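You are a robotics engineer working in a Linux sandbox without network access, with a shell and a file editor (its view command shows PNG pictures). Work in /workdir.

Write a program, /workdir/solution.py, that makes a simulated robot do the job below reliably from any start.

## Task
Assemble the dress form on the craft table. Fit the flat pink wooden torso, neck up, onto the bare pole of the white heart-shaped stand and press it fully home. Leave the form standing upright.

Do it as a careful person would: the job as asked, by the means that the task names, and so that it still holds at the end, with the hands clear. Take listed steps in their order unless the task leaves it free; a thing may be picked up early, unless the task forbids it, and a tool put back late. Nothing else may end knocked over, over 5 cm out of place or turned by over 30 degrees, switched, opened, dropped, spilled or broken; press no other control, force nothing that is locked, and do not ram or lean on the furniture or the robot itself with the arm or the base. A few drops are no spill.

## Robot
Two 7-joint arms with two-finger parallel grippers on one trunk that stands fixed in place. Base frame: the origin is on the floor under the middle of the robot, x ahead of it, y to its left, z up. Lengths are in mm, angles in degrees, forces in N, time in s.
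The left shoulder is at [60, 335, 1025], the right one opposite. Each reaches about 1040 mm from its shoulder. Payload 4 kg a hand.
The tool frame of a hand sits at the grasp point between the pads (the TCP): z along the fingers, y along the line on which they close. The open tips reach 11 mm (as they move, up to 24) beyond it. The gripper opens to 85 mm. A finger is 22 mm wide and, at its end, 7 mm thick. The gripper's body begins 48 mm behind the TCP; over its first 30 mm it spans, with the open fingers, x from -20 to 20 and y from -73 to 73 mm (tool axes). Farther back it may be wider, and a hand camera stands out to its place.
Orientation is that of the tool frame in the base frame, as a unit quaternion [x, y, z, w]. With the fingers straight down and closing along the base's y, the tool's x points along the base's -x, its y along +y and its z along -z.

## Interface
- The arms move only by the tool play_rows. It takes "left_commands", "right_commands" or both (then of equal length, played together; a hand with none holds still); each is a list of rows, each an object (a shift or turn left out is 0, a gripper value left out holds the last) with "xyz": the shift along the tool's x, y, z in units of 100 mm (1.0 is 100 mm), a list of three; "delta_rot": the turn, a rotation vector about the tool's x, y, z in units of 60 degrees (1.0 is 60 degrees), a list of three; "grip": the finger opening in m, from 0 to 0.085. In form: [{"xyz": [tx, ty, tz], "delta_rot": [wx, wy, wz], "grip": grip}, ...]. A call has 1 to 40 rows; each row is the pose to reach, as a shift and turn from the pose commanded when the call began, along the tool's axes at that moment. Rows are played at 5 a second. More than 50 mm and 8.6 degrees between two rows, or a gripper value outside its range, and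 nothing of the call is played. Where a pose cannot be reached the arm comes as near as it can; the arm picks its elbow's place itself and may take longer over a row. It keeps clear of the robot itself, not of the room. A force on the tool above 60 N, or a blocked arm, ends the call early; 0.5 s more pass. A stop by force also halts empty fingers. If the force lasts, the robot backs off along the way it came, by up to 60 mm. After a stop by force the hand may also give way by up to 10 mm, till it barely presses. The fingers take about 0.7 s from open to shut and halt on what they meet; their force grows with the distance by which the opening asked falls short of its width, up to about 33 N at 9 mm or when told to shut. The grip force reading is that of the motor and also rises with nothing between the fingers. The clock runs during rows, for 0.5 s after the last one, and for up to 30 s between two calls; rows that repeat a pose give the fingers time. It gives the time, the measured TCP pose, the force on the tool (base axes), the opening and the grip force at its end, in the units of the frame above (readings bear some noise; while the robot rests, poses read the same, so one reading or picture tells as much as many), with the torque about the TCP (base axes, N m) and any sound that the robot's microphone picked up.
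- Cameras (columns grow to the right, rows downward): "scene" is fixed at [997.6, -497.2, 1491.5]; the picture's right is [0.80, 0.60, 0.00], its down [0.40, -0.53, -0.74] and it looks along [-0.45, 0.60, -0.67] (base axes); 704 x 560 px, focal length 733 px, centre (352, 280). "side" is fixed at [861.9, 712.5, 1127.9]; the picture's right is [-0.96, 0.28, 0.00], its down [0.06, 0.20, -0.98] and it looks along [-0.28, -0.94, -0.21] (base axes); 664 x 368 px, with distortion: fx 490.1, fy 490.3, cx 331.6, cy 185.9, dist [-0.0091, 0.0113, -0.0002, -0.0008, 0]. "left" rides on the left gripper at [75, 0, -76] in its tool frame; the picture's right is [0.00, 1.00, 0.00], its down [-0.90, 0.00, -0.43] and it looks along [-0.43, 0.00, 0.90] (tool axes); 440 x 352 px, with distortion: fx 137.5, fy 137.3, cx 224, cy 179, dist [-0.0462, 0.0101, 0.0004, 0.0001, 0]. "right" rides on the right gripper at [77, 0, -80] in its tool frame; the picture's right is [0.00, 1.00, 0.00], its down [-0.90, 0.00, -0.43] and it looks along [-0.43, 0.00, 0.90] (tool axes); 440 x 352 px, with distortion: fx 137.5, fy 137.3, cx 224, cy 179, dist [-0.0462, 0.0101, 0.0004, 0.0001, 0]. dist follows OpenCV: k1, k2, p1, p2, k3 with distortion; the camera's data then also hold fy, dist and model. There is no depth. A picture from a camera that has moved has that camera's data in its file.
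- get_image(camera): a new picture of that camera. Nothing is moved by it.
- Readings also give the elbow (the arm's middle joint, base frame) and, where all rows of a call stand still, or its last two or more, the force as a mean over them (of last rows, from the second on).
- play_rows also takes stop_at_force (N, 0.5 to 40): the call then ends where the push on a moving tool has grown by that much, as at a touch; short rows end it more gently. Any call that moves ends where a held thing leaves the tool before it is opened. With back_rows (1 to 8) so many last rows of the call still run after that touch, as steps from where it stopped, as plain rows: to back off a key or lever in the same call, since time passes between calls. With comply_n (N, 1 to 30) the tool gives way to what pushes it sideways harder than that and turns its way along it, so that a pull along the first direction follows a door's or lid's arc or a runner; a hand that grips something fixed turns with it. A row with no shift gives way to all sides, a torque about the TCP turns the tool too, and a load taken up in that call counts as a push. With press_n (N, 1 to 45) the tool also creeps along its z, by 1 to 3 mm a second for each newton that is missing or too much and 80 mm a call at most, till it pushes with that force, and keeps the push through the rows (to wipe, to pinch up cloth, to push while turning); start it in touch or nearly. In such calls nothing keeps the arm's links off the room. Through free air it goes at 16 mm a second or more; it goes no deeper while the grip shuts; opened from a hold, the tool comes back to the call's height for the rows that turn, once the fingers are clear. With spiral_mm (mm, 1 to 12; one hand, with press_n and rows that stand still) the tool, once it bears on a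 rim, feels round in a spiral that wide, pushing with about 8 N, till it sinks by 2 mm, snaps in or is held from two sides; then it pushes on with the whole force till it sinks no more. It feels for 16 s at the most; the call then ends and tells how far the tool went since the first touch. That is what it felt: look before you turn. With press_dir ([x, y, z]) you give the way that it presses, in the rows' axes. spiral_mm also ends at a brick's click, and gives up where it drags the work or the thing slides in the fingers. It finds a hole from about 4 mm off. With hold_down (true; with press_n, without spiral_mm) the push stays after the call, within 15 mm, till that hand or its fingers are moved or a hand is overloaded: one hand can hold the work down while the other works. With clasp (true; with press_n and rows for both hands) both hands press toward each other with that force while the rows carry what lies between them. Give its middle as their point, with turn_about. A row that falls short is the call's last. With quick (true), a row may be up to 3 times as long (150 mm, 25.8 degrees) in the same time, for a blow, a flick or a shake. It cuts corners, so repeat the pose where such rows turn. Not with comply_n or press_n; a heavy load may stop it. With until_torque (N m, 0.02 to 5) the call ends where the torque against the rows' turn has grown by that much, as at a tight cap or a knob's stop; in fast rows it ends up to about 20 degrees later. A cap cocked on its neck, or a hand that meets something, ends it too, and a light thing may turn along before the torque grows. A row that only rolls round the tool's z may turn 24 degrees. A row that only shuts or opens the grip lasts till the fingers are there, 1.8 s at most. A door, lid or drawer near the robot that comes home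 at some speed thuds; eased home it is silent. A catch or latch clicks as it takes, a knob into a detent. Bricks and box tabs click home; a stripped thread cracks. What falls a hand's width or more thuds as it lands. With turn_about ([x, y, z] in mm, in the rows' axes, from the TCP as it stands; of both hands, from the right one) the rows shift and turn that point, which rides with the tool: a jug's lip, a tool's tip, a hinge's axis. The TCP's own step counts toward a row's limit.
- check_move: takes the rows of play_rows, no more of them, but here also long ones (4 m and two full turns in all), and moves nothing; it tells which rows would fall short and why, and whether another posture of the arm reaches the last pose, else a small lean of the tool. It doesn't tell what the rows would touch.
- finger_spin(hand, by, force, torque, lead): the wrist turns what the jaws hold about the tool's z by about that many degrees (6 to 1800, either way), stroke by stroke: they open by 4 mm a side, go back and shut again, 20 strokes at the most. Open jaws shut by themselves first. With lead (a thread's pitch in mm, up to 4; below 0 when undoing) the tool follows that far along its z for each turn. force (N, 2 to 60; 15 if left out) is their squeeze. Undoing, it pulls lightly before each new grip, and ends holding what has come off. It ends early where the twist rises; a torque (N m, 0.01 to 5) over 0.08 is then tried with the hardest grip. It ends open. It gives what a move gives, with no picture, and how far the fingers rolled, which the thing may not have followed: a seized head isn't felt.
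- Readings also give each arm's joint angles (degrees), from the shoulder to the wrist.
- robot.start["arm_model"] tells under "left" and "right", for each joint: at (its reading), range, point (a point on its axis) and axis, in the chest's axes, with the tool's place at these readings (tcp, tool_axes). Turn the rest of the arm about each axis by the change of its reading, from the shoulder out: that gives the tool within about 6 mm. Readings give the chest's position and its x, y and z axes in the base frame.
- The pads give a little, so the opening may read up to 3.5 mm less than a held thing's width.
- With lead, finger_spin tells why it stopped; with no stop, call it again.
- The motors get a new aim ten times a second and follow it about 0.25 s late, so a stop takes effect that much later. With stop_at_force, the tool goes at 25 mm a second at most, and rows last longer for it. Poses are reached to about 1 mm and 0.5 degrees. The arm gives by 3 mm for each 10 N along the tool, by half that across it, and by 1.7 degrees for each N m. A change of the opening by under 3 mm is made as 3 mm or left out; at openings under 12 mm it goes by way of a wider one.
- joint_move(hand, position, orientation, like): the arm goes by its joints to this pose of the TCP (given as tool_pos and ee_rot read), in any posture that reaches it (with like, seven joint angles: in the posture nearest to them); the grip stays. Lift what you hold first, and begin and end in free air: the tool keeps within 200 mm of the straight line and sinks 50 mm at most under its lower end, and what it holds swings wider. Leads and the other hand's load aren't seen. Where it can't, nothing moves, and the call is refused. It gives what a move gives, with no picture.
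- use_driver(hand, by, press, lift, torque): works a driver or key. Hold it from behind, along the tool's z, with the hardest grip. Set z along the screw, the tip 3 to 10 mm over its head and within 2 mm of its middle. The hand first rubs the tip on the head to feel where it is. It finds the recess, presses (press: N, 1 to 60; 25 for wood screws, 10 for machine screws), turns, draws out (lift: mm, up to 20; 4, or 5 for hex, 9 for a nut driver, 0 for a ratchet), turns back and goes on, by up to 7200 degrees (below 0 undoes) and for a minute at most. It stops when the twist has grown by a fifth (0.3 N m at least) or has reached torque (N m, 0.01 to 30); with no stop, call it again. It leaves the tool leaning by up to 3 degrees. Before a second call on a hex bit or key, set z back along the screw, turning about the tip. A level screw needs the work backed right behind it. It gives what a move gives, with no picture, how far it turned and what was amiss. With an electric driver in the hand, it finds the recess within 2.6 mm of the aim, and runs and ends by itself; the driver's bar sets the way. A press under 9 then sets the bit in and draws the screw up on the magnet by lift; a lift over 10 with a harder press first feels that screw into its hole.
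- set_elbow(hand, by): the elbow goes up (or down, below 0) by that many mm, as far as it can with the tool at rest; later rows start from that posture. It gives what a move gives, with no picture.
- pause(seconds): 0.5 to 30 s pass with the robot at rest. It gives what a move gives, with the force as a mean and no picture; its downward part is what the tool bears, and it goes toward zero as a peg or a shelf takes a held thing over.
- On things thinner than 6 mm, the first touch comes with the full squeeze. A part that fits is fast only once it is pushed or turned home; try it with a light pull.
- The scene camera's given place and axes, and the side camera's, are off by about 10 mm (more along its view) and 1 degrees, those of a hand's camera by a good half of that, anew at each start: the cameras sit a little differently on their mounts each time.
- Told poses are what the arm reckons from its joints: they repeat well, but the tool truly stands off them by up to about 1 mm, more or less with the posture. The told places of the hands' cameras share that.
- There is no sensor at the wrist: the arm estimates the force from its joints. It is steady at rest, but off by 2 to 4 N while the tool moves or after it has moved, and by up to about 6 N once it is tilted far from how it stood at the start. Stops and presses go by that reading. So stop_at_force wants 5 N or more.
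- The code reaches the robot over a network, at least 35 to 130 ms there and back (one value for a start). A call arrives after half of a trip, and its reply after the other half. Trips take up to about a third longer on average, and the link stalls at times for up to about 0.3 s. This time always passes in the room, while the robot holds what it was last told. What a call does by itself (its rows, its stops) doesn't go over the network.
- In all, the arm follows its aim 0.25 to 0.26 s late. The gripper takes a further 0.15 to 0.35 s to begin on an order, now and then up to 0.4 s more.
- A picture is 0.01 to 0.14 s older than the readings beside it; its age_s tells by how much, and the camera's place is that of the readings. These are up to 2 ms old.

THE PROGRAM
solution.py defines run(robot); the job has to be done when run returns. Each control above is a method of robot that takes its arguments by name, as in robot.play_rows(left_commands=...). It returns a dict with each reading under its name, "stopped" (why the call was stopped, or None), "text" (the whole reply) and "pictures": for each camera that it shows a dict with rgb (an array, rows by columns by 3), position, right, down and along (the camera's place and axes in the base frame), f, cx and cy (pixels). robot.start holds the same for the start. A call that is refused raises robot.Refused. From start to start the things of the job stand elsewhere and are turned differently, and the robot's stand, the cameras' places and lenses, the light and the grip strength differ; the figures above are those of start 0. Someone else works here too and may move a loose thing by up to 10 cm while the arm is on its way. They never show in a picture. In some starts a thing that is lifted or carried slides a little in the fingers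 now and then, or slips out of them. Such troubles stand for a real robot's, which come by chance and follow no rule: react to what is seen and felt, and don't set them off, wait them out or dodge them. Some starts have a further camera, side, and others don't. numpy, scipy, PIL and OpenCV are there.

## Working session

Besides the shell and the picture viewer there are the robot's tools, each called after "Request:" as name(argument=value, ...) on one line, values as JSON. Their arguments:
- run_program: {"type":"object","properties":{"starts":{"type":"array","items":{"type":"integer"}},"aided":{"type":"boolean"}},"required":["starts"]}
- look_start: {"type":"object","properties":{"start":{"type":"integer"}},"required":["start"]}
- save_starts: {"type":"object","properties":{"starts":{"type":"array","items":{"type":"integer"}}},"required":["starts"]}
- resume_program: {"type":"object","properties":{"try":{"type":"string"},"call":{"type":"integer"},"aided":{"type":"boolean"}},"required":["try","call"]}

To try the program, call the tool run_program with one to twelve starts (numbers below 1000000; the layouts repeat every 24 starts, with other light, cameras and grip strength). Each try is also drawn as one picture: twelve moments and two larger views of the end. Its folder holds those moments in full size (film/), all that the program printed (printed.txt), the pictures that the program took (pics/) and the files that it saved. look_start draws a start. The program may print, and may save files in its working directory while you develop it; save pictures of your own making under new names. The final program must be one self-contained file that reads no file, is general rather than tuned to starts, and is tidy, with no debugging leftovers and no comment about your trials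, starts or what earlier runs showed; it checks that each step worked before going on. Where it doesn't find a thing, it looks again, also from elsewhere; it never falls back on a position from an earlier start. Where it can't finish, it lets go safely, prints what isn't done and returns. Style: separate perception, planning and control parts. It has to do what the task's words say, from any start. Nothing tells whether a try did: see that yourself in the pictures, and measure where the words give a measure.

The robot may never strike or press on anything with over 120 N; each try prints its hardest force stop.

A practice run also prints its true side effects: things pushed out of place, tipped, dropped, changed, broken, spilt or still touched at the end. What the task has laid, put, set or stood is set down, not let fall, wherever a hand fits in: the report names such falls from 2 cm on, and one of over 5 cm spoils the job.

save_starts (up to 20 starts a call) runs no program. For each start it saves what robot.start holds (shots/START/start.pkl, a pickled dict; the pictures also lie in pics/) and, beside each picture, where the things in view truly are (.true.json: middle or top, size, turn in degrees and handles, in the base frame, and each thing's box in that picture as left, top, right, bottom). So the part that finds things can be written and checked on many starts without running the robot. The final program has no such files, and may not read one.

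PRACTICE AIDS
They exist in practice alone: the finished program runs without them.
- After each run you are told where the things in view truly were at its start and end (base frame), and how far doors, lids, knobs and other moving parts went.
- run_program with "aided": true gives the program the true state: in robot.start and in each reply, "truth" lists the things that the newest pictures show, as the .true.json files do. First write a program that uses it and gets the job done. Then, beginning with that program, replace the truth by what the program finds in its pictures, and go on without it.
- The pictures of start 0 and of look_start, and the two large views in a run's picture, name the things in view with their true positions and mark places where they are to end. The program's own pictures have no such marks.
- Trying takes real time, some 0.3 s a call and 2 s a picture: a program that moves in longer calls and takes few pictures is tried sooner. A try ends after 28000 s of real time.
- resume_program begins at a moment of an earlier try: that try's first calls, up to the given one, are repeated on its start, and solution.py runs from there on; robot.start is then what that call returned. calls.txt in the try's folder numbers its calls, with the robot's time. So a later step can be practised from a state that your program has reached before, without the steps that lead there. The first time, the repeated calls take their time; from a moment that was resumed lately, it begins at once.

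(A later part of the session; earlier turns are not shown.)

View /tmp/a.png

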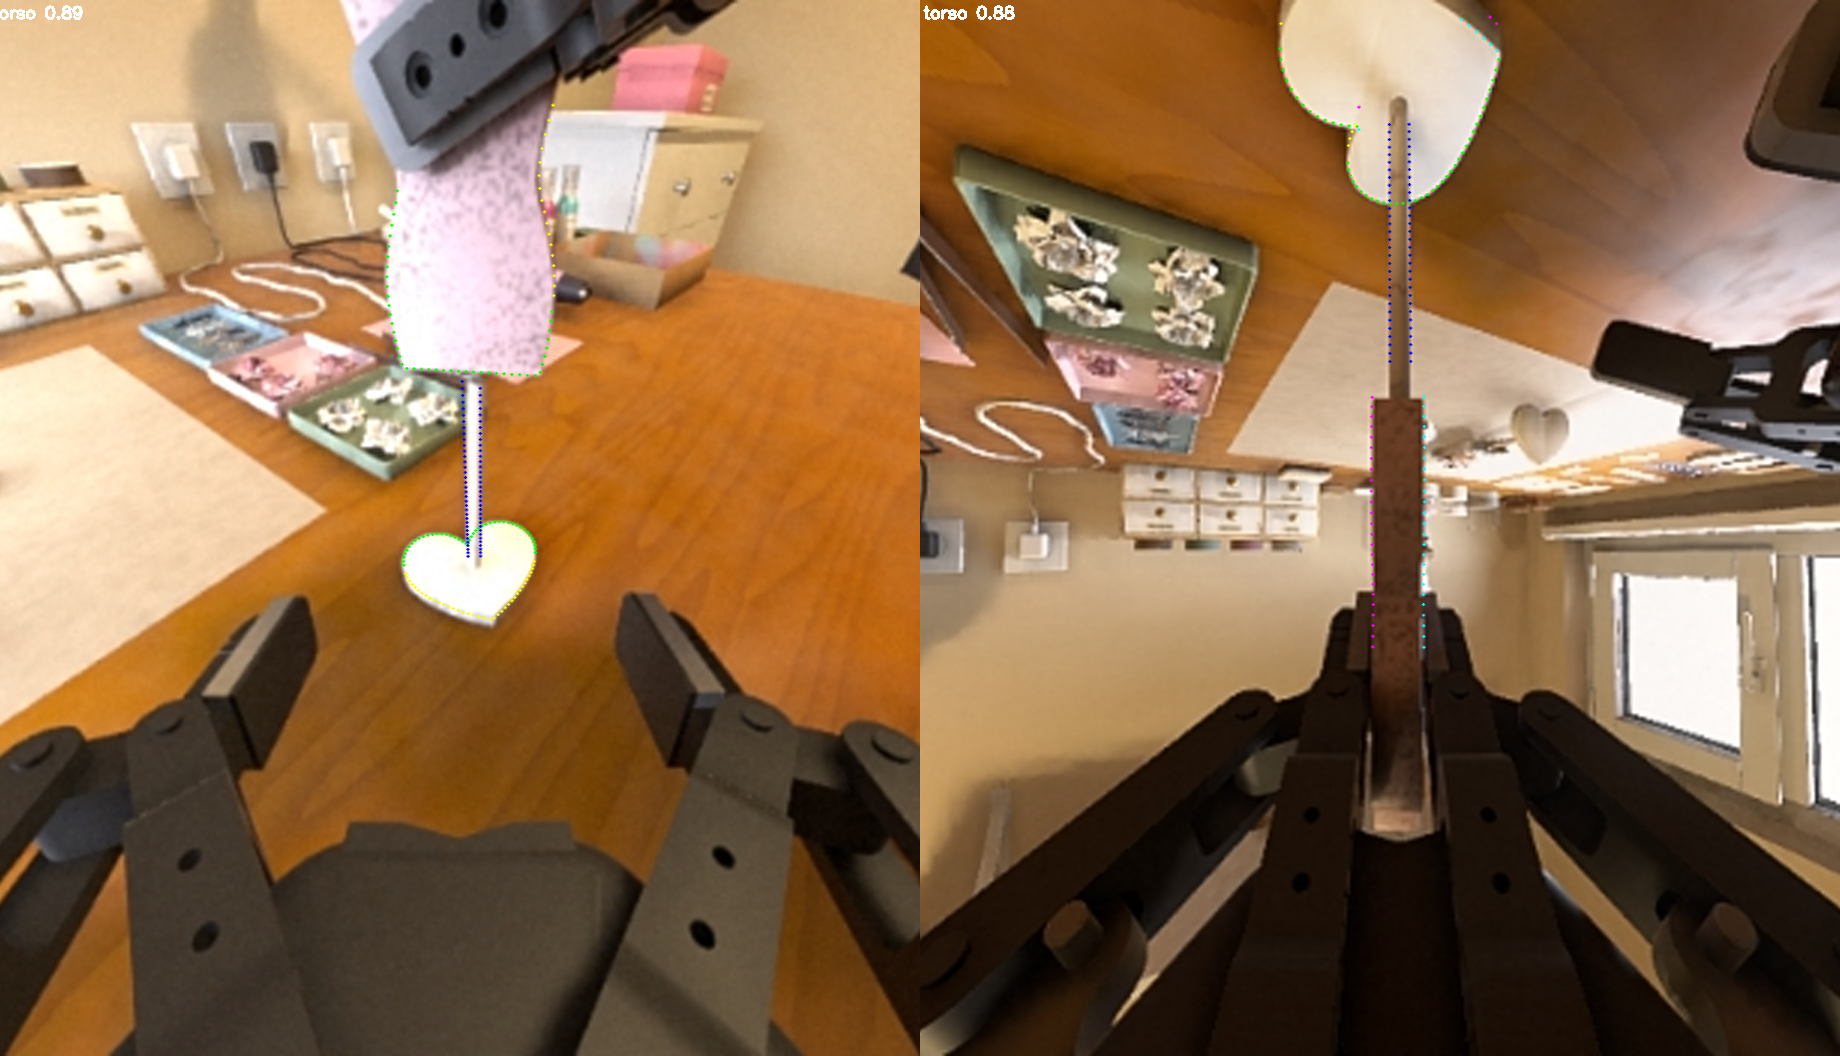

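```bash
cd /workdir; cat src/a_geometry.py src/b_perception.py
```

```text
"""Fit the pink torso of a dress form onto the pole of its heart-shaped stand.

One hand lifts the flat torso by its hips and passes it to the other, which takes
it by its faces, turns it neck up, finds the pole under the eyes of both hand
cameras and presses it home.

Lengths are in mm, angles in degrees, forces in N. Poses are 4 x 4 matrices.
"""
import copy
import itertools
from collections import namedtuple

import cv2
import numpy as np
from scipy.interpolate import CubicSpline
from scipy.ndimage import gaussian_filter1d
from scipy.spatial.transform import Rotation

HANDS = ("left", "right")
OTHER = {"left": "right", "right": "left"}
UP = np.array([0.0, 0.0, 1.0])


class Setback(Exception):
    """A step did not work; the job goes on from what is seen next."""


# ------------------------------------------------------------------ geometry

def unit(v):
    v = np.asarray(v, float)
    return v / np.maximum(np.linalg.norm(v, axis=-1, keepdims=True), 1e-12)


def frame(rotation=None, origin=(0, 0, 0)):
    pose = np.eye(4)
    if rotation is not None:
        pose[:3, :3] = rotation
    pose[:3, 3] = origin
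    return pose


def shift(x=0.0, y=0.0, z=0.0):
    return frame(origin=(x, y, z))


def turn(x=0.0, y=0.0, z=0.0):
    return frame(cv2.Rodrigues(np.radians([x, y, z], dtype=float))[0])


def inverse(pose):
    return frame(pose[:3, :3].T, -pose[:3, :3].T @ pose[:3, 3])


def apply(pose, points):
    return np.asarray(points) @ pose[:3, :3].T + pose[:3, 3]


def to_pose(step):
    """The pose made of a shift and a rotation vector."""
    return shift(*step[:3]) @ turn(*step[3:])


def to_step(pose):
    return np.r_[pose[:3, 3], Rotation.from_matrix(pose[:3, :3]).as_rotvec(degrees=True)]


def carry_over(pose):
    """Maps a small step of a frame to the step of a frame that rides on it at `pose`."""
    back, (x, y, z) = pose[:3, :3].T, np.radians(pose[:3, 3])
    lever = np.array([[0, z, -y], [-z, 0, x], [y, -x, 0]])
    return np.block([[back, back @ lever], [np.zeros((3, 3)), back]])


def angle_between(a, b):
    return np.degrees(np.arccos(np.clip(unit(a) @ unit(b), -1, 1)))


def bearing(v):
    return np.degrees(np.arctan2(v[1], v[0]))


def wrap(angle):
    return (angle + 180) % 360 - 180


def pointing(heading, dip, roll=0.0):
    """A frame whose z points this way; without roll its x is on the upper side."""
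    return turn(z=heading) @ turn(y=90 + dip) @ turn(z=180 + roll)


# -------------------------------------------------------------------- shapes

Plate = namedtuple("Plate", "points normals low high")


def plate(half_outline, low, high, spacing=2.5):
    """A flat part, mirrored about its y axis, as points along its outline."""
    points, normals = [], []
    for piece in half_outline:
        curve = CubicSpline(np.arange(len(piece)), piece)(np.linspace(0, len(piece) - 1, 200))
        run = np.r_[0, np.cumsum(np.linalg.norm(np.diff(curve, axis=0), axis=1))]
        marks = np.linspace(0, run[-1], 2 * round(run[-1] / spacing) + 1)
        even = np.column_stack([np.interp(marks, run, c) for c in curve.T])
        points.append(even[1::2])
        normals.append(unit(even[2::2] - even[:-2:2])[:, ::-1] * [1, -1])
    both = [np.vstack([np.vstack(a), np.vstack(a) * [-1, 1]]) for a in (points, normals)]
    return Plate(*[np.pad(a, ((0, 0), (0, 1))) for a in both], low, high)


# The torso's origin is the mouth of its hole, y runs to the neck, z through its faces.
TORSO_LENGTH, HIP_HEIGHT, HIP_WIDTH, HOLE_DEPTH = 112.7, 19.0, 46.9, 12.0
TORSO = plate([
    [(0, 0), (21.6, 0)],
    [(21.6, 0), (22.3, 4), (22.9, 8), (23.2, 12), (23.4, 16), (23.4, 20), (23.2, 24),
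     (22.6, 27.9), (21.6, 31.9), (20.4, 35.8), (19, 39.8), (17.5, 43.9), (16.8, 48),
     (17, 52), (17.9, 56), (18.9, 60), (20.2, 64), (21.7, 68), (23, 72), (24.2, 76),
     (25.3, 80), (26.2, 84), (26.8, 88), (26.4, 91.9), (25.2, 94.1), (23.6, 95.5),
     (20, 97.4), (15.2, 99.1), (10.7, 100.8), (8.1, 102.8), (6.9, 105.4), (6.7, 109),
     (6.5, TORSO_LENGTH)],
    [(6.5, TORSO_LENGTH), (0, TORSO_LENGTH)]], -6.0, 6.0)
TORSO_BOX = np.array([[(-27, 0, -6), (27, TORSO_LENGTH, 6)]])

# The stand's origin is on the table under its pole, y runs to the heart's notch.
POLE_RADIUS, POLE_TOP = 3.0, 104.0
HEART = plate([
    [(0, -30.6), (4.6, -27.9), (8.5, -25.4), (12.1, -22.9), (15.3, -20.3), (18.5, -17.5),
     (21.6, -14.5), (24.9, -11.1), (28.2, -7), (31.1, -2), (33.3, 3.9), (33.7, 10.3),
     (32, 16.5), (28.3, 21.8), (22.9, 25.3), (16.4, 26.3), (9.6, 24.5), (3.8, 19.5),
     (0, 13.5)]], 0.0, 8.0)
PLATES = {"torso": TORSO, "stand": HEART}
MIDDLES = {"torso": (0, TORSO_LENGTH / 2, 0), "stand": (0, 0, 0)}

FULLY_OPEN = 85.0


def tip_reach(gap):
    """How far the fingertips stand beyond the grasp point at this opening."""
    return 11 + 57.15 * (np.sqrt(1 - (gap / 114.3 - 0.1) ** 2) - 0.766)


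def hand_boxes(gap):
    """The hand as boxes (two corners each) in its tool frame; the camera comes last."""
    inner, tip = gap / 2, tip_reach(gap)
    finger = np.array([[(-11, inner, tip - 38), (11, inner + 11, tip)],
                       [(-14, inner, tip - 60), (14, inner + 30, tip - 38)],
                       [(-20, 0.6 * inner, -90), (20, max(inner + 30, 62), tip - 60)]])
    fingers = np.sort(np.stack([finger, finger * [1, -1, 1]], 1).reshape(-1, 2, 3), axis=1)
    body = [[(-20, -40, -90), (20, 40, -47)],
            [(-38, -43, -150), (38, 43, -72)],
            [(-48, -48, -330), (48, 48, -140)],
            [(-62, -18, -125), (-30, 18, -85)],
            [(40, -28, -200), (115, 28, -135)],
            [(30, -22, -115), (100, 22, -70)]]
    return np.vstack([fingers, body])


def box_points(boxes):
    """Corners, edge middles and face middles of boxes."""
    mix = np.array(list(itertools.product((0, 0.5, 1), repeat=3)))
    return (boxes[:, :1] + mix * (boxes[:, 1:] - boxes[:, :1])).reshape(-1, 3)


def box_distance(boxes, points):
    outside = np.maximum(boxes[:, :1] - points, points - boxes[:, 1:])
    return np.linalg.norm(np.maximum(outside, 0), axis=2).min()


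def behind_boxes(boxes, eye, points):
    """Which points the boxes hide from the eye."""
    ray = points - eye + 1e-9
    a, b = (boxes[:, :1] - eye) / ray, (boxes[:, 1:] - eye) / ray
    enter, leave = np.minimum(a, b).max(2), np.maximum(a, b).min(2)
    return ((enter < leave) & (enter > 0) & (enter < 1)).any(0)


# ---------------------------------------------------------------- perception

TABLE_HEIGHT = 760.0
WORK_ZONE = ((540, 1100), (-620, 520))      # the table within reach of either arm

Edges = namedtuple("Edges", "points tangents group blur")
Evidence = namedtuple("Evidence", "information pull support")


def look_up(image, pixels):
    columns, rows = np.moveaxis(np.rint(pixels).astype(int), -1, 0)
    return image[rows.clip(0, image.shape[0] - 1), columns.clip(0, image.shape[1] - 1)]


class View:
    """One picture of a hand's camera, with its lens and its told place."""

    def __init__(self, hand, picture):
        self.hand = hand
        self.rgb = picture["rgb"].astype(np.float32)
        axes = np.column_stack([picture["right"], picture["down"], picture["along"]])
        self.told = frame(Rotation.from_matrix(axes).as_matrix(), picture["position"])
        self.focal = np.array([picture["f"], picture.get("fy", picture["f"])])
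        self.centre = np.array([picture["cx"], picture["cy"]])
        self.distortion = picture.get("dist", np.zeros(5))
        smooth = cv2.GaussianBlur(self.rgb, (0, 0), 0.9)
        dy, dx = np.gradient(smooth, axis=(0, 1))
        slope = dx + 1j * dy
        self.grain = (slope ** 2).sum(2) / ((np.abs(slope) ** 2).sum(2) + 12.0 ** 2)
        self.pink = np.log(smooth + 10) @ [1, -2, 1]    # white, brown and wood are below zero

    def project(self, points):
        depth = np.maximum(points[..., 2], 1.0)
        a, b = np.clip(points[..., 0] / depth, -3, 3), np.clip(points[..., 1] / depth, -3, 3)
        k1, k2, p1, p2, k3 = self.distortion
        r = a * a + b * b
        radial = 1 + r * (k1 + r * (k2 + r * k3))
        return np.stack([a * radial + 2 * p1 * a * b + p2 * (r + 2 * a * a),
                         b * radial + 2 * p2 * a * b + p1 * (r + 2 * b * b)],
                        -1) * self.focal + self.centre

    def shows(self, points, margin=5):
        pixels, size = self.project(points), np.array(self.rgb.shape[1::-1])
        return (points[..., 2] > 20) & ((pixels > margin) & (pixels < size - 1 - margin)).all(-1)

    def sample(self, pixels):
        return cv2.remap(self.rgb, pixels.astype(np.float32), None, cv2.INTER_CUBIC,
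                         borderMode=cv2.BORDER_REPLICATE)

    def alignment(self, pixels, normals):
        """From 1 where a clear edge has this normal to -1 where one crosses it."""
        return (look_up(self.grain, pixels) * (normals @ [1, -1j]) ** 2).real

    def across(self, points, tangents):
        """Pixels of edge points and the edges' normals in the picture."""
        pixels = self.project(points)
        along = unit(self.project(points + 0.1 * tangents) - pixels)
        return pixels, np.stack([-along[..., 1], along[..., 0]], -1)

    def nearest_edges(self, pixels, normals, reach):
        """Offset and strength of the colour edge next to each pixel, along its normal."""
        steps = np.arange(-reach - 2.5, reach + 2.6, 0.5)
        lines = pixels[:, None] + steps[:, None] * normals[:, None]
        aside = (normals[:, ::-1] * [1, -1])[:, None]
        profile = sum(self.sample(lines + k * aside) for k in (-1, 0, 1)) / 3
        slope = 2 * np.linalg.norm(
            gaussian_filter1d(profile, 1.4, axis=1, order=1, mode="nearest"), axis=2)
        before, here, after = slope[:, :-2], slope[:, 1:-1], slope[:, 2:]
        steps = steps[1:-1]
        peaks = here * ((here >= before) & (here > after) & (np.abs(steps) <= reach))
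        best = np.arange(len(pixels)), (peaks * np.exp(-(steps / reach) ** 2)).argmax(1)
        bend = np.minimum(before + after - 2 * here, -1e-6)
        return (steps + np.clip(0.25 * (before - after) / bend, -0.25, 0.25))[best], peaks[best]


def plate_edges(view, shape, pose):
    """The edges of a plate that face the camera; a thin wall counts as one blurred edge."""
    eye = inverse(pose)[:3, 3]
    near, far = shape.high, shape.low
    if eye[2] < (near + far) / 2:
        near, far = far, near
    front, back = shape.points + near * UP, shape.points + far * UP
    tangents = np.cross(UP, shape.normals) * np.sign(near - far)
    sight = unit(eye - front)
    wall = (sight * shape.normals).sum(1)
    face = sight[:, 2] * np.sign(near - far) > 0.15
    pixels, normals = view.across(apply(pose, front), tangents @ pose[:3, :3].T)
    width = np.abs(((view.project(apply(pose, back)) - pixels) * normals).sum(1))
    broad = (wall > 0) & (width > 3.5) & (face | (wall > 0.4))
    thin = (wall > 0) & (width <= 3.5) & face
    kinds = [(front, tangents, face & (wall <= 0), 0 * width),
             ((front + back) / 2, tangents, thin, width / 2),
             (front, tangents, broad, 0 * width),
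             (back, tangents, broad, 0 * width)]
    return [Edges(p[use], t[use], np.full(use.sum(), k), blur[use])
            for k, (p, t, use, blur) in enumerate(kinds)]


def pole_edges(pose):
    """The two flanks of the stand's pole."""
    aside = unit(np.cross(UP, inverse(pose)[:3, 3])) * POLE_RADIUS
    axis = np.arange(HEART.high + 6, POLE_TOP - 2, 2.5)[:, None] * UP
    return [Edges(axis + side * aside, np.tile(side * UP, (len(axis), 1)),
                  np.full(len(axis), group), np.zeros(len(axis)))
            for group, side in ((4, 1), (5, -1))]


def visible_edges(view, part, pose, screens):
    """The part's edges in this picture, less those behind screens (pose, boxes)."""
    pieces = plate_edges(view, PLATES[part], pose)
    if part == "stand":
        pieces += pole_edges(pose)
    edges = Edges(*map(np.concatenate, zip(*pieces)))
    points = apply(pose, edges.points)
    keep = view.shows(points)
    for place, boxes in screens:
        back = inverse(place)
        keep &= ~behind_boxes(boxes, back[:3, 3], apply(back, points))
    return Edges(*[field[keep] for field in edges])


def inside(points):
    """Points of the torso's outline drawn well into it."""
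    return (points - MIDDLES["torso"]) * (0.6, 0.9, 0.3) + MIDDLES["torso"]


def edge_motion(view, edges, pose):
    """Pixels and normals of edges, and how far each moves for a small step of the part."""
    points = apply(pose, edges.points)
    pixels, normals = view.across(points, edges.tangents @ pose[:3, :3].T)
    slide = np.column_stack([((view.project(points + 0.01 * axis) - pixels) * normals).sum(1)
                             for axis in pose[:3, :3].T]) / 0.01
    return pixels, normals, np.hstack([slide, np.radians(np.cross(edges.points, slide))])


def coarse_match(view, part, edges, pose, spread):
    """The best pose on a grid over the three doubts that show most in the picture."""
    _, normals, motion = edge_motion(view, edges, pose)
    root = np.linalg.cholesky(spread + 1e-9 * np.eye(6))
    _, sizes, modes = np.linalg.svd(motion @ root / np.sqrt(len(motion)), full_matrices=False)
    ranges = [np.linspace(-3, 3, 2 * min(round(2.5 * size), 12) + 1) if size > 0.4 else [0.0]
              for size in sizes[:3]]
    grid = np.array(list(itertools.product(*ranges)))
    grid = grid[(grid ** 2).sum(1) < 12]
    steps = grid @ modes[:3] @ root.T
    turns = Rotation.from_rotvec(steps[:, 3:], degrees=True).as_matrix()

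    def pixels(points):
        return view.project(apply(pose, points @ turns.transpose(0, 2, 1) + steps[:, None, :3]))

    score = view.alignment(pixels(edges.points[::2]), normals[::2]).mean(1)
    score -= 0.006 * (grid ** 2).sum(1)
    if part == "torso":
        score += 2 * look_up(view.pink, pixels(inside(edges.points[::4]))).clip(-0.2, 0.1).mean(1)
    return pose @ to_pose(steps[score.argmax()])


def weigh_edges(view, edges, pose, reach, slack):
    """What the picture's edges say about a small step of the part from this pose.

    Light and blur shift all edges of one kind alike, so each kind has a free offset,
    and the plate's outline as a whole may be off by `slack` pixels.
    """
    pixels, normals, motion = edge_motion(view, edges, pose)
    offset, strength = view.nearest_edges(pixels, normals, reach)
    found = (strength > 5) & (view.alignment(pixels + offset[:, None] * normals, normals) > 0.12)
    noise = np.hypot(0.3, 4 / np.maximum(strength, 1)) + 2 * edges.blur ** 2
    weight = found / noise ** 2 / (1 + (offset / (0.4 * reach + edges.blur)) ** 2) ** 2
    shared = np.column_stack([0.3 * (edges.group[:, None] == np.arange(6)), 2 * edges.blur,
                              slack * normals * (edges.group[:, None] < 4)])
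    both = np.hstack([motion, shared])
    normal, pull = both.T @ (both * weight[:, None]), both.T @ (offset * weight)
    free = normal[:6, 6:] @ np.linalg.inv(normal[6:, 6:] + np.eye(shared.shape[1]))
    agrees = found & (np.abs(offset) < 1.0 + edges.blur)
    return Evidence(normal[:6, :6] - free @ normal[6:, :6], pull[:6] - free @ pull[6:],
                    agrees.mean())


def spot(view, camera, part, table_height, cell=2.0):
    """Likely poses of a part that lies on the table, the best first.

    The picture is laid onto the plane of the part's top and matched with its outline.
    Both parts are far bluer than the wood.
    """
    shape = PLATES[part]
    xs, ys = (np.arange(*span, cell) for span in WORK_ZONE)
    plane = np.stack([*np.meshgrid(xs, ys), np.full((len(ys), len(xs)), table_height)], -1)
    points = apply(inverse(camera), plane + (shape.high - shape.low) * UP)
    blue = np.sqrt(np.maximum(view.sample(view.project(points))[..., 2], 0) + 10)
    slope = np.dstack(np.gradient(cv2.GaussianBlur(blue, (0, 0), 1.0))[::-1])
    field = slope / np.sqrt((slope ** 2).sum(2, keepdims=True) + 0.35 ** 2)
    field = (field * view.shows(points)[..., None]).astype(np.float32)
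    middle = shape.points.mean(0)
    half = int(np.linalg.norm(shape.points - middle, axis=1).max() / cell) + 2
    field = cv2.copyMakeBorder(field, half, half, half, half, cv2.BORDER_CONSTANT)
    yaws, scores = np.arange(0, 360, 6), []
    for yaw in yaws:
        stencil = np.zeros((2 * half + 1, 2 * half + 1, 2), np.float32)
        cells = np.rint(apply(turn(z=yaw), shape.points - middle) / cell).astype(int) + half
        np.add.at(stencil, (cells[:, 1], cells[:, 0]), -apply(turn(z=yaw), shape.normals)[:, :2])
        scores.append(cv2.matchTemplate(field, stencil, cv2.TM_CCORR) / len(cells))
    best, which = np.max(scores, 0), np.argmax(scores, 0)
    places = []
    while len(places) < 5 and best.max() > 0.45:
        row, column = np.unravel_index(best.argmax(), best.shape)
        places.append(shift(xs[column], ys[row], -shape.low)
                      @ turn(z=yaws[which[row, column]]) @ shift(*-middle))
        cv2.circle(best, (int(column), int(row)), int(30 / cell), 0, -1)
    return places


class Scene:
    """Poses of the parts, hands and cameras, with their joint uncertainty.

    Every node has a pose in its parent. A hand's own pose is the small amount by
    which it stands off the place that the arm tells.
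    """

    NODES = ("table", "stand", "torso", "left", "right", "left eye", "right eye")
    ARM_DOUBT = (0.5, 0.5, 0.5, 0.1, 0.1, 0.1)
    FOUND_DOUBT = (12, 12, 0.2, 0.1, 0.1, 5)
    OUTLINE_SLACK = {"stand": 0.4, "torso": 0.1}

    def __init__(self, start):
        self.parent, self.local, self.told, self.gap, self.mount = {}, {}, {}, {}, {}
        self.spread = np.zeros((6 * len(self.NODES),) * 2)
        self.place("table", None, shift(z=TABLE_HEIGHT), (0, 0, 3, 0, 0, 0))
        self.read(start)
        for hand in HANDS:
            self.place(hand, None, np.eye(4), self.ARM_DOUBT)
            self.mount[hand] = inverse(self.told[hand]) @ View(hand, start["pictures"][hand]).told
            self.place(hand + " eye", hand, self.mount[hand], (4, 4, 5, 0.6, 0.6, 0.6))

    def span(self, node):
        first = 6 * self.NODES.index(node)
        return slice(first, first + 6)

    def knows(self, node):
        return node in self.local

    def forget(self, node):
        self.local.pop(node, None)
        self.parent.pop(node, None)

    def place(self, node, parent, pose, doubt, about=np.eye(4)):
        self.parent[node], self.local[node] = parent, pose
        self.spread[self.span(node)] = self.spread[:, self.span(node)] = 0
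        self.loosen(node, doubt, about)

    def loosen(self, node, doubt, about=np.eye(4)):
        """Adds doubt, given along and about the axes of the frame `about` in the node."""
        root = carry_over(inverse(about)) * doubt
        self.spread[self.span(node), self.span(node)] += root @ root.T

    def pose(self, node):
        if node in HANDS:
            return self.told[node] @ self.local[node]
        parent = self.parent[node]
        return self.pose(parent) @ self.local[node] if parent else self.local[node]

    def tell(self, hand, pose):
        """Takes a hand's told pose; its error is another one the farther it has moved."""
        if self.knows(hand):
            step = to_step(inverse(self.told[hand]) @ pose)
            kept = np.exp(-(np.linalg.norm(step[:3]) / 600 + np.linalg.norm(step[3:]) / 120))
            self.local[hand] = to_pose(kept * to_step(self.local[hand]))
            self.spread[self.span(hand)] *= kept
            self.spread[:, self.span(hand)] *= kept
            self.loosen(hand, np.sqrt(1 - kept ** 2) * np.array(self.ARM_DOUBT))
        self.told[hand] = pose

    def read(self, reply):
        for hand in HANDS:
            rotation = Rotation.from_quat(reply[hand + "_ee_rot"]).as_matrix()
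            self.tell(hand, frame(rotation, reply[hand + "_tool_pos"]))
            self.gap[hand] = reply[hand + "_finger_gap"]

    def take(self, view):
        """A hand camera's place is told more finely than that of its tool."""
        self.tell(view.hand, view.told @ inverse(self.mount[view.hand]))
        return view

    def camera(self, view):
        return self.pose(view.hand + " eye")

    def feel_table(self, hand):
        """Takes in that the lowest corner of this hand rests on the table."""
        corners = apply(self.pose(hand), box_points(hand_boxes(self.gap[hand])))
        pose, effect = self.relative(hand, "table")
        row = pose[2, :3] @ effect[:3]
        gain = self.spread @ row / (row @ self.spread @ row + 0.5 ** 2)
        step = gain * (self.pose("table")[2, 3] - corners[:, 2].min())
        self.local = {node: at @ to_pose(step[self.span(node)]) for node, at in self.local.items()}
        self.spread = self.spread - np.outer(gain, row @ self.spread)

    def relative(self, part, observer):
        """The part's pose in the observer's frame, and how each node's step changes it."""
        pose, effect = self.pose(part), np.zeros((6, len(self.spread)))
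        for node, sign in ((part, 1), (observer, -1)):
            while node:
                effect[:, self.span(node)] += sign * carry_over(inverse(self.pose(node)) @ pose)
                node = self.parent[node]
        return inverse(self.pose(observer)) @ pose, effect

    def screens(self, view, part):
        """What may stand between a camera and the part, in the camera's frame."""
        bodies = [(hand, hand_boxes(self.gap[hand])[:-1 if hand == view.hand else None])
                  for hand in HANDS]
        if part == "stand" and self.knows("torso"):
            bodies.append(("torso", TORSO_BOX))
        back = inverse(self.camera(view))
        return [(back @ self.pose(node), boxes + [[-2], [2]]) for node, boxes in bodies]

    def fit(self, view, part, needed=0.6):
        """Refines all poses by the part's edges in a hand camera's picture.

        Returns the share of edges that agree (None if the part is out of view), and
        changes nothing if that is less than needed.
        """
        eye, before = view.hand + " eye", dict(self.local)
        pose, effect = self.relative(part, eye)
        edges = visible_edges(view, part, pose, self.screens(view, part))
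        if len(edges.points) < 25:
            return None
        guess = coarse_match(view, part, edges, pose, effect @ self.spread @ effect.T)
        step = np.zeros(len(self.spread))
        for reach in (4, 3, 3, 2, 2, 1.5, 1.5):
            edges = visible_edges(view, part, guess, self.screens(view, part))
            if len(edges.points) < 20:
                self.local = before
                return None
            evidence = weigh_edges(view, edges, guess, reach, self.OUTLINE_SLACK[part])
            gain = self.spread @ effect.T @ np.linalg.inv(
                np.eye(6) + evidence.information @ effect @ self.spread @ effect.T)
            lag = to_step(inverse(guess) @ pose) - effect @ step
            step = gain @ (evidence.pull - evidence.information @ lag)
            self.local = {node: before[node] @ to_pose(step[self.span(node)]) for node in before}
            pose, effect = self.relative(part, eye)
            guess = pose
        if evidence.support < needed:
            self.local = before
        else:
            self.spread = self.spread - gain @ evidence.information @ effect @ self.spread
            self.spread = (self.spread + self.spread.T) / 2
        return evidence.support

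    def find(self, view, part):
        """Looks for a part anywhere on the table."""
        for pose in spot(view, self.camera(view), part, self.pose("table")[2, 3]):
            seen = inverse(self.camera(view)) @ self.pose("table") @ pose
            tint = look_up(view.pink, view.project(apply(seen, inside(TORSO.points))))
            if part == "torso" and np.median(tint) < -0.03:
                continue
            trial = copy.deepcopy(self)
            trial.place(part, "table", pose, self.FOUND_DOUBT, shift(*MIDDLES[part]))
            if (trial.fit(view, part) or 0) >= 0.65:
                vars(self).update(vars(trial))
                return True
        return False

    def track(self, view, part):
        """Whether the picture shows the part, where it was or wherever it now lies."""
        if self.knows(part):
            support = self.fit(view, part)
            if support is None or support >= 0.6 or self.parent[part] != "table":
                return (support or 0) >= 0.6
        return self.find(view, part)

    def attach(self, part, parent, doubt, about, pose=None):
        """The part rides on this parent from now on."""
        if pose is None:
            pose = inverse(self.pose(parent)) @ self.pose(part)
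        self.place(part, parent, pose, doubt, about)
```

```bash
cd /workdir; cat src/c_planning.py src/d_control.py
```

```text
# ------------------------------------------------------------------ planning

# A way to hold the torso: where the pads lie, what they span, how wide they are on
# their way there, and how far the torso may then sit off its planned pose.
Hold = namedtuple("Hold", "place width opening doubt")
HIPS = Hold(shift(y=HIP_HEIGHT), HIP_WIDTH, 64.0, (0.3, 2, 1.5, 4, 1, 3))
FACES = Hold(shift(y=66), 2 * TORSO.high, 48.0, (2, 2, 0.15, 0.3, 0.3, 4))

STAND_POINTS = np.vstack([HEART.points[::4] + HEART.high * UP,
                          np.linspace(0, POLE_TOP, 12)[:, None] * UP])


def cheapest(options):
    return min(options, key=lambda option: option[0], default=None)


def hip_grasp(lean):
    """The tool in the lying torso's frame: across the hips, the camera at the hole's end."""
    lowest = 11 * abs(np.sin(np.radians(lean)))
    beyond = (TORSO.high - 0.5 - lowest) / np.cos(np.radians(lean))
    return (HIPS.place @ turn(z=90) @ turn(y=180 + lean)
            @ shift(x=lean / 8, z=beyond - tip_reach(HIP_WIDTH)))


def face_grasp(dip, side):
    """The tool in the torso's frame: pads on the faces, the camera at the hole's end."""
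    return FACES.place @ turn(y=90 * side) @ turn(z=-90) @ turn(y=dip) @ shift(z=-4)


def upright(place, heading, grasp):
    """The torso neck up with its hole at this place, the holding tool on this heading."""
    pose = turn(x=90)
    return shift(*place) @ turn(z=heading - bearing((pose @ grasp)[:3, 2])) @ pose


def glide(start, goal, long_way=False):
    """The pose at a share of the way as a function, the way's length and its turn and roll."""
    change = inverse(start) @ goal
    swing = unit(np.cross(UP, change[:3, 2])) * angle_between(UP, change[:3, 2])
    roll = bearing((inverse(turn(*swing)) @ change)[:, 0])
    if long_way:
        roll -= np.copysign(360, roll)

    def at(share):
        return start @ shift(*share * change[:3, 3]) @ turn(*share * swing) @ turn(z=share * roll)

    return at, np.linalg.norm(change[:3, 3]), np.hypot(np.linalg.norm(swing), roll), roll


def leg(start, goal, stride, twist=7.5, long_way=False):
    """Poses from start to goal, no farther apart than this, with a soft start and stop."""
    at, length, angle, _ = glide(start, goal, long_way)
    count = int(np.ceil(max(length / stride, angle / twist, 1)))
    pace = np.r_[0.5, np.ones(count - 1), 0.5] if count > 2 else np.ones(count)
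    return [at(share) for share in np.cumsum(pace) / pace.sum()]


class Planner:
    """Chooses grasps, places and ways that are within reach and clear of everything."""

    def __init__(self, start, scene):
        self.scene, self.shoulder, self.roll_sign = scene, {}, {}
        chest = frame(np.transpose(start["chest axes"]), start["chest position"])
        for hand in HANDS:
            model = start["arm_model"][hand]
            shoulder, elbow, wrist = np.array(model["point"])[[1, 3, 5]]
            self.shoulder[hand] = apply(chest, shoulder)
            self.roll_sign[hand] = np.sign(np.dot(model["axis"][6], model["tool_axes"][2]))
        self.upper_arm, self.forearm, self.hand_length = np.linalg.norm(
            np.diff([shoulder, elbow, wrist, model["tcp"]], axis=0), axis=1)

    def wrist(self, tool):
        return tool[:3, 3] - self.hand_length * tool[:3, 2]

    def strain(self, hand, tool):
        """Grows as the arm stretches or its wrist bends; infinite out of reach."""
        arm = self.wrist(tool) - self.shoulder[hand]
        span, bend = np.linalg.norm(arm), angle_between(arm, tool[:3, 2])
        spare = self.upper_arm + self.forearm - span
        if not 9 < spare < 440:
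            return np.inf
        swivel = np.degrees(np.arccos(
            (self.forearm ** 2 + span ** 2 - self.upper_arm ** 2) / (2 * self.forearm * span)))
        return 20 / spare + (bend / 100) ** 4 if bend - swivel < 108 else np.inf

    def clearance(self, hand, tool, gap, others=True, floor=True):
        """The least room around a hand at this pose and around what it holds."""
        scene, boxes = self.scene, hand_boxes(gap)
        holder = scene.parent.get("torso")
        bodies, obstacles = [(tool, boxes)], [np.full((1, 3), 1e4)]
        if holder == hand:
            bodies.append((tool @ scene.local["torso"], TORSO_BOX))
        if scene.knows("stand"):
            obstacles.append(apply(scene.pose("stand"), STAND_POINTS))
        if others:
            other = OTHER[hand]
            obstacles.append(apply(scene.pose(other), box_points(hand_boxes(scene.gap[other]))))
            if holder in (other, "stand"):
                obstacles.append(apply(scene.pose("torso"), TORSO.points[::3]))
        room = [box_distance(b, apply(inverse(pose), np.vstack(obstacles))) for pose, b in bodies]
        if floor:
            room += [apply(pose, box_points(b))[:, 2].min() - scene.pose("table")[2, 3]
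                     for pose, b in bodies]
        return min(room)

    def routes(self, hand, start, goal, roll_joint, stride, twist):
        """Clear ways to the goal as lists of poses, the simplest first."""
        gap = self.scene.gap[hand]
        ends = [self.clearance(hand, pose, gap) for pose in (start, goal)]
        roll = glide(start, goal)[3]
        wound = abs(roll_joint + self.roll_sign[hand] * roll) > 170 and abs(roll) > 100
        detours = [(0, 0), (60, 0), (60, 60), (140, 60), (140, 160), (40, 200)]
        for long_way, (rise, back) in itertools.product((wound, not wound), detours):
            level = max(start[2, 3], goal[2, 3])
            a, b = (shift(*back * unit((self.shoulder[hand] - pose[:3, 3]) * [1, 1, 0]))
                    @ shift(z=rise and level + rise - pose[2, 3]) @ pose for pose in (start, goal))
            path = leg(a, b, stride, twist, long_way)
            if rise:
                path = leg(start, a, stride) + path + leg(b, goal, stride)
            if all(self.clearance(hand, pose, gap) > min(20, 0.8 * min(ends))
                   and self.strain(hand, pose) < np.inf for pose in path[:-1]):
                yield path

    def drawn_in(self, hand, tool):
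        """The pose, shifted toward the shoulder until the arm has some reach to spare."""
        inward = shift(*10 * unit((self.shoulder[hand] - self.wrist(tool)) * [1, 1, 0]))
        for _ in range(50):
            if np.linalg.norm(self.wrist(tool) - self.shoulder[hand]) > self.upper_arm + self.forearm - 25:
                tool = inward @ tool
        return tool

    def lookout(self, hand, place, height=300):
        """A pose from which the hand's camera, kept on its present side, sees this place."""
        heading = bearing(np.subtract(place, self.shoulder[hand][:2])) / 2
        camera_up = apply(self.scene.pose(hand), [1, 0, 0]) - self.scene.pose(hand)[:3, 3]
        tool = pointing(heading, 45) if camera_up @ [1, 0, 1] > 0.8 else pointing(heading, 60, 180)
        eye = apply(shift(*place) @ self.scene.pose("table") @ turn(z=heading), [-0.6 * height, 0, height])
        tool[:3, 3] = eye - (tool @ self.scene.mount[hand])[:3, 3]
        return self.drawn_in(hand, tool)

    def pick(self, hand, torso):
        """The best (cost, grasp) by the hips of the torso lying at this pose, or None."""
        options = []
        for lean in range(-25, 40, 5):
            tool = torso @ hip_grasp(lean)
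            way = [tool @ shift(z=-back) for back in (0, 30, 60)]
            room = min(self.clearance(hand, pose, HIPS.opening, False, False) for pose in way)
            strain = max(self.strain(hand, pose) for pose in way)
            if room > 3 and strain < np.inf:
                options.append((strain + (lean / 18) ** 2 + 8 / room, hip_grasp(lean)))
        return cheapest(options)

    def viewpoints(self, viewer, holder_heading):
        """Poses (cost, tool) from which the free hand sees the torso's face over the pole."""
        top = apply(self.scene.pose("stand"), POLE_TOP * UP)
        toward = 1 if viewer == "left" else -1
        options = []
        for skew, distance, dip in itertools.product(range(-20, 50, 10), (125, 160, 210), (20, 8)):
            heading = holder_heading - toward * (90 - skew)
            tool = pointing(heading, dip)
            eye = top + apply(turn(z=heading), [-distance, 0, 0.55 * distance])
            tool[:3, 3] = eye - (tool @ self.scene.mount[viewer])[:3, 3]
            cost = self.strain(viewer, tool) + (skew / 35) ** 2 + distance / 100 - dip / 50
            if cost < np.inf:
                options.append((cost, tool))
        return sorted(options, key=lambda option: option[0])

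    def fitting(self, hand, grasps):
        """The best (cost, grasp, heading) for holding the torso over the pole, or None."""
        top = apply(self.scene.pose("stand"), POLE_TOP * UP)
        straight = bearing(top - self.shoulder[hand])
        options = []
        for heading in straight + np.arange(-30, 40, 10):
            views = self.viewpoints(OTHER[hand], heading)
            for penalty, grasp in grasps:
                strain = max(self.strain(hand, upright(top + rise * UP, heading, grasp) @ grasp)
                             for rise in (-HOLE_DEPTH, 25))
                if views and strain < np.inf:
                    options.append((strain + views[0][0] + penalty, grasp, heading))
        return cheapest(options)

    def roles(self, torso):
        """The best (cost, giver, grasps by hand) for a torso lying at this pose, or None."""
        options = []
        for taker, side in (("right", 1), ("left", -1)):
            giver = OTHER[taker]
            hips = self.pick(giver, torso)
            faces = self.fitting(taker, [((25 - dip) / 25, face_grasp(dip, side))
                                         for dip in (25, 15, 5)])
            if hips and faces:
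                options.append((hips[0] + faces[0], giver, {giver: hips[1], taker: faces[1]}))
        return cheapest(options)

    def halfway(self):
        """A pose on the table from which the job can be done, near where the torso lies."""
        lying = self.scene.pose("torso")
        middle = apply(lying, MIDDLES["torso"])
        stand = self.scene.pose("stand")[:3, 3]
        places = [np.array([x, y, stand[2] + TORSO.high])
                  for x in (min(middle[0], stand[0], 830), 830) for y in range(-240, 241, 60)]
        for place in sorted(places, key=lambda place: np.linalg.norm(place - middle)):
            pose = shift(*place) @ turn(z=90) @ inverse(shift(*MIDDLES["torso"]))
            if np.linalg.norm(place - stand) > 140 and self.roles(pose):
                yield pose

    def meeting(self, grasps):
        """Where the torso is held flat and low while it changes hands; grasps by hand."""
        scene = self.scene
        torso, stand = apply(scene.pose("torso"), MIDDLES["torso"]), scene.pose("stand")[:3, 3]
        inward = max(torso[0], min(stand[0], torso[0] + 80))
        options = []
        for x, y, rise, yaw in itertools.product(inward + np.arange(-90, 70, 30),
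                                                 range(-300, 301, 40), (92, 185),
                                                 range(30, 151, 15)):
            pose = (shift(x, y, stand[2] + rise) @ turn(z=yaw)
                    @ inverse(shift(*MIDDLES["torso"])))
            cost = (sum(self.strain(hand, pose @ grasp) for hand, grasp in grasps.items())
                    + abs(x - inward) / 100 + abs(y - torso[1]) / 400 + rise / 80)
            left, right = (self.wrist(pose @ grasps[hand]) for hand in HANDS)
            if cost < np.inf and left[1] - right[1] > 220:
                options.append((cost, pose))
        for _, pose in sorted(options, key=lambda option: option[0]):
            room = [self.clearance(hand, pose @ grasp @ shift(z=-back), HIPS.opening, False, False)
                    for hand, grasp in grasps.items() for back in (0, 40, 80)]
            if min(room) > 25:
                return pose
        raise Setback("no room to pass the torso from hand to hand")


class TapSearch:
    """Where the hole may truly be relative to where it is seen, given the taps that missed."""

    CELL, PLAY, SCATTER = 0.1, 0.45, 0.3

    def __init__(self):
        self.grid = np.stack(np.meshgrid(*[np.arange(-3, 3.01, self.CELL)] * 2), -1)
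        squared = (self.grid ** 2).sum(-1)
        self.belief = np.exp(-squared / (2 * 0.35 ** 2)) + 0.04 * np.exp(-squared / 2)

    def missed(self, offset):
        distance = np.linalg.norm(self.grid - offset, axis=-1)
        self.belief *= 1 - 0.8 / (1 + np.exp((distance - self.PLAY) / 0.12))

    def best(self):
        chance = cv2.GaussianBlur(self.belief, (0, 0), self.SCATTER / self.CELL)
        return self.grid[np.unravel_index(chance.argmax(), chance.shape)]


# ------------------------------------------------------------------- control

class Rig:
    """Moves the arms, takes the pictures and keeps the scene up to date."""

    MOST_ROWS, MOST_TURN = 40, 125

    def __init__(self, robot):
        self.robot, self.reply, self.sounds = robot, robot.start, []
        self.scene = Scene(robot.start)
        self.planner = Planner(robot.start, self.scene)
        self.aim = dict(self.scene.told)        # the commanded poses, which rows start from
        self.hold = None                        # how the torso is held, if it is

    def holder(self):
        return self.scene.parent["torso"] if self.hold else None

    def note(self, reply):
        self.reply = reply
        self.scene.read(reply)
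        self.sounds.append(str(reply.get("heard")))
        if self.hold and self.scene.gap[self.holder()] < 0.6 * self.hold.width:
            self.hold, self.aim = None, dict(self.scene.told)
            self.scene.forget("torso")
            raise Setback("the torso slipped out of the fingers")

    def force(self, hand):
        return np.array(self.reply[hand + "_wrist_force"])

    def view(self, hand):
        return self.scene.take(View(hand, self.robot.get_image(camera=hand)["pictures"][hand]))

    def steps(self, hand, path):
        """The poses as steps from the commanded pose, running on past half a turn."""
        steps = [np.zeros(6)]
        for pose in path:
            step = to_step(inverse(self.aim[hand]) @ pose)
            other = np.r_[step[:3], step[3:] - 360 * unit(step[3:])]
            steps.append(min(step, other, key=lambda s: np.linalg.norm(s - steps[-1])))
        return np.array(steps[1:])

    @staticmethod
    def commands(hand, steps, gap=None):
        grip = {} if gap is None else {"grip": gap / 1000}
        return {hand + "_commands": [{"xyz": list(step[:3] / 100),
                                      "delta_rot": list(step[3:] / 60), **grip} for step in steps]}

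    def play(self, hand, path, gap=None, pressing=False, **options):
        """Plays the poses; returns whether the hand was stopped on the way."""
        while path:
            steps = self.steps(hand, path[:self.MOST_ROWS])
            steps = steps[np.maximum.accumulate(np.linalg.norm(steps[:, 3:], axis=1)) < self.MOST_TURN]
            reply = self.robot.play_rows(**self.commands(hand, steps, gap), **options)
            self.aim[hand], path = path[len(steps) - 1], path[len(steps):]
            self.note(reply)
            lag = to_step(inverse(self.aim[hand]) @ self.scene.told[hand])
            if reply["stopped"] or (not pressing and np.abs(lag).max() > 5):
                self.aim[hand] = self.scene.told[hand]
                return True
            if not pressing:
                trust = min(0.9, 0.3 + np.linalg.norm(steps[-1]) / 100)
                self.aim[hand] = self.aim[hand] @ to_pose(trust * lag)
        return False

    def line(self, hand, tool, stride):
        """The told poses along a straight way on which the tool truly gets to this pose."""
        return leg(self.aim[hand], tool @ inverse(self.scene.local[hand]), stride, twist=5)

    def move(self, hand, tool, stride=20.0):
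        """A straight move through free air."""
        path = self.line(hand, tool, stride)
        if self.play(hand, path + path[-1:]):
            raise Setback(f"the {hand} hand did not get where it was sent")

    def push(self, hand, tool, stride=1.5):
        """A straight move that may meet something; the arm gives like a spring."""
        self.play(hand, self.line(hand, tool, stride), pressing=True)

    def touch(self, hand, tool):
        """Goes slowly toward this pose; returns whether it met something."""
        return self.play(hand, self.line(hand, tool, 2.5), stop_at_force=6)

    def grip(self, hand, gap):
        self.play(hand, [self.aim[hand]] * 2, gap, pressing=True)
        return self.scene.gap[hand]

    def can_follow(self, hand, path):
        sparse = self.steps(hand, path)[::-int(np.ceil(len(path) / self.MOST_ROWS))][::-1]
        try:
            return "fall short" not in self.robot.check_move(**self.commands(hand, sparse))["text"]
        except self.robot.Refused:
            return False

    def travel(self, hand, tool, gap=None):
        """Goes to a pose by a way that is clear, by the joints if no such way is in reach."""
        goal = tool @ inverse(self.scene.local[hand])
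        pace = (25, 6) if self.holder() == hand else (40, 7)
        roll_joint = self.reply[hand + "_joint angles"][6]
        for path in self.planner.routes(hand, self.aim[hand], goal, roll_joint, *pace):
            if self.can_follow(hand, path):
                if not self.play(hand, path + path[-1:], gap):
                    return
                break
        self.swing(hand, goal, gap)

    def swing(self, hand, goal, gap):
        """Changes the arm's posture well above the table, then comes down to the goal."""
        safe = self.scene.pose("table")[2, 3] + 290
        start, end = (self.planner.drawn_in(hand, shift(z=max(0, safe - pose[2, 3])) @ pose)
                      for pose in (self.aim[hand], goal))
        self.play(hand, leg(self.aim[hand], start, 25), gap)
        try:
            reply = self.robot.joint_move(
                hand=hand, position=list(end[:3, 3]),
                orientation=list(Rotation.from_matrix(end[:3, :3]).as_quat()))
        except self.robot.Refused as refusal:
            raise Setback(f"the {hand} arm finds no way") from refusal
        self.note(reply)
        self.aim[hand] = self.scene.told[hand]
        if self.play(hand, leg(self.aim[hand], goal, 25) + [goal]):
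            raise Setback(f"the {hand} hand did not get where it was sent")
```

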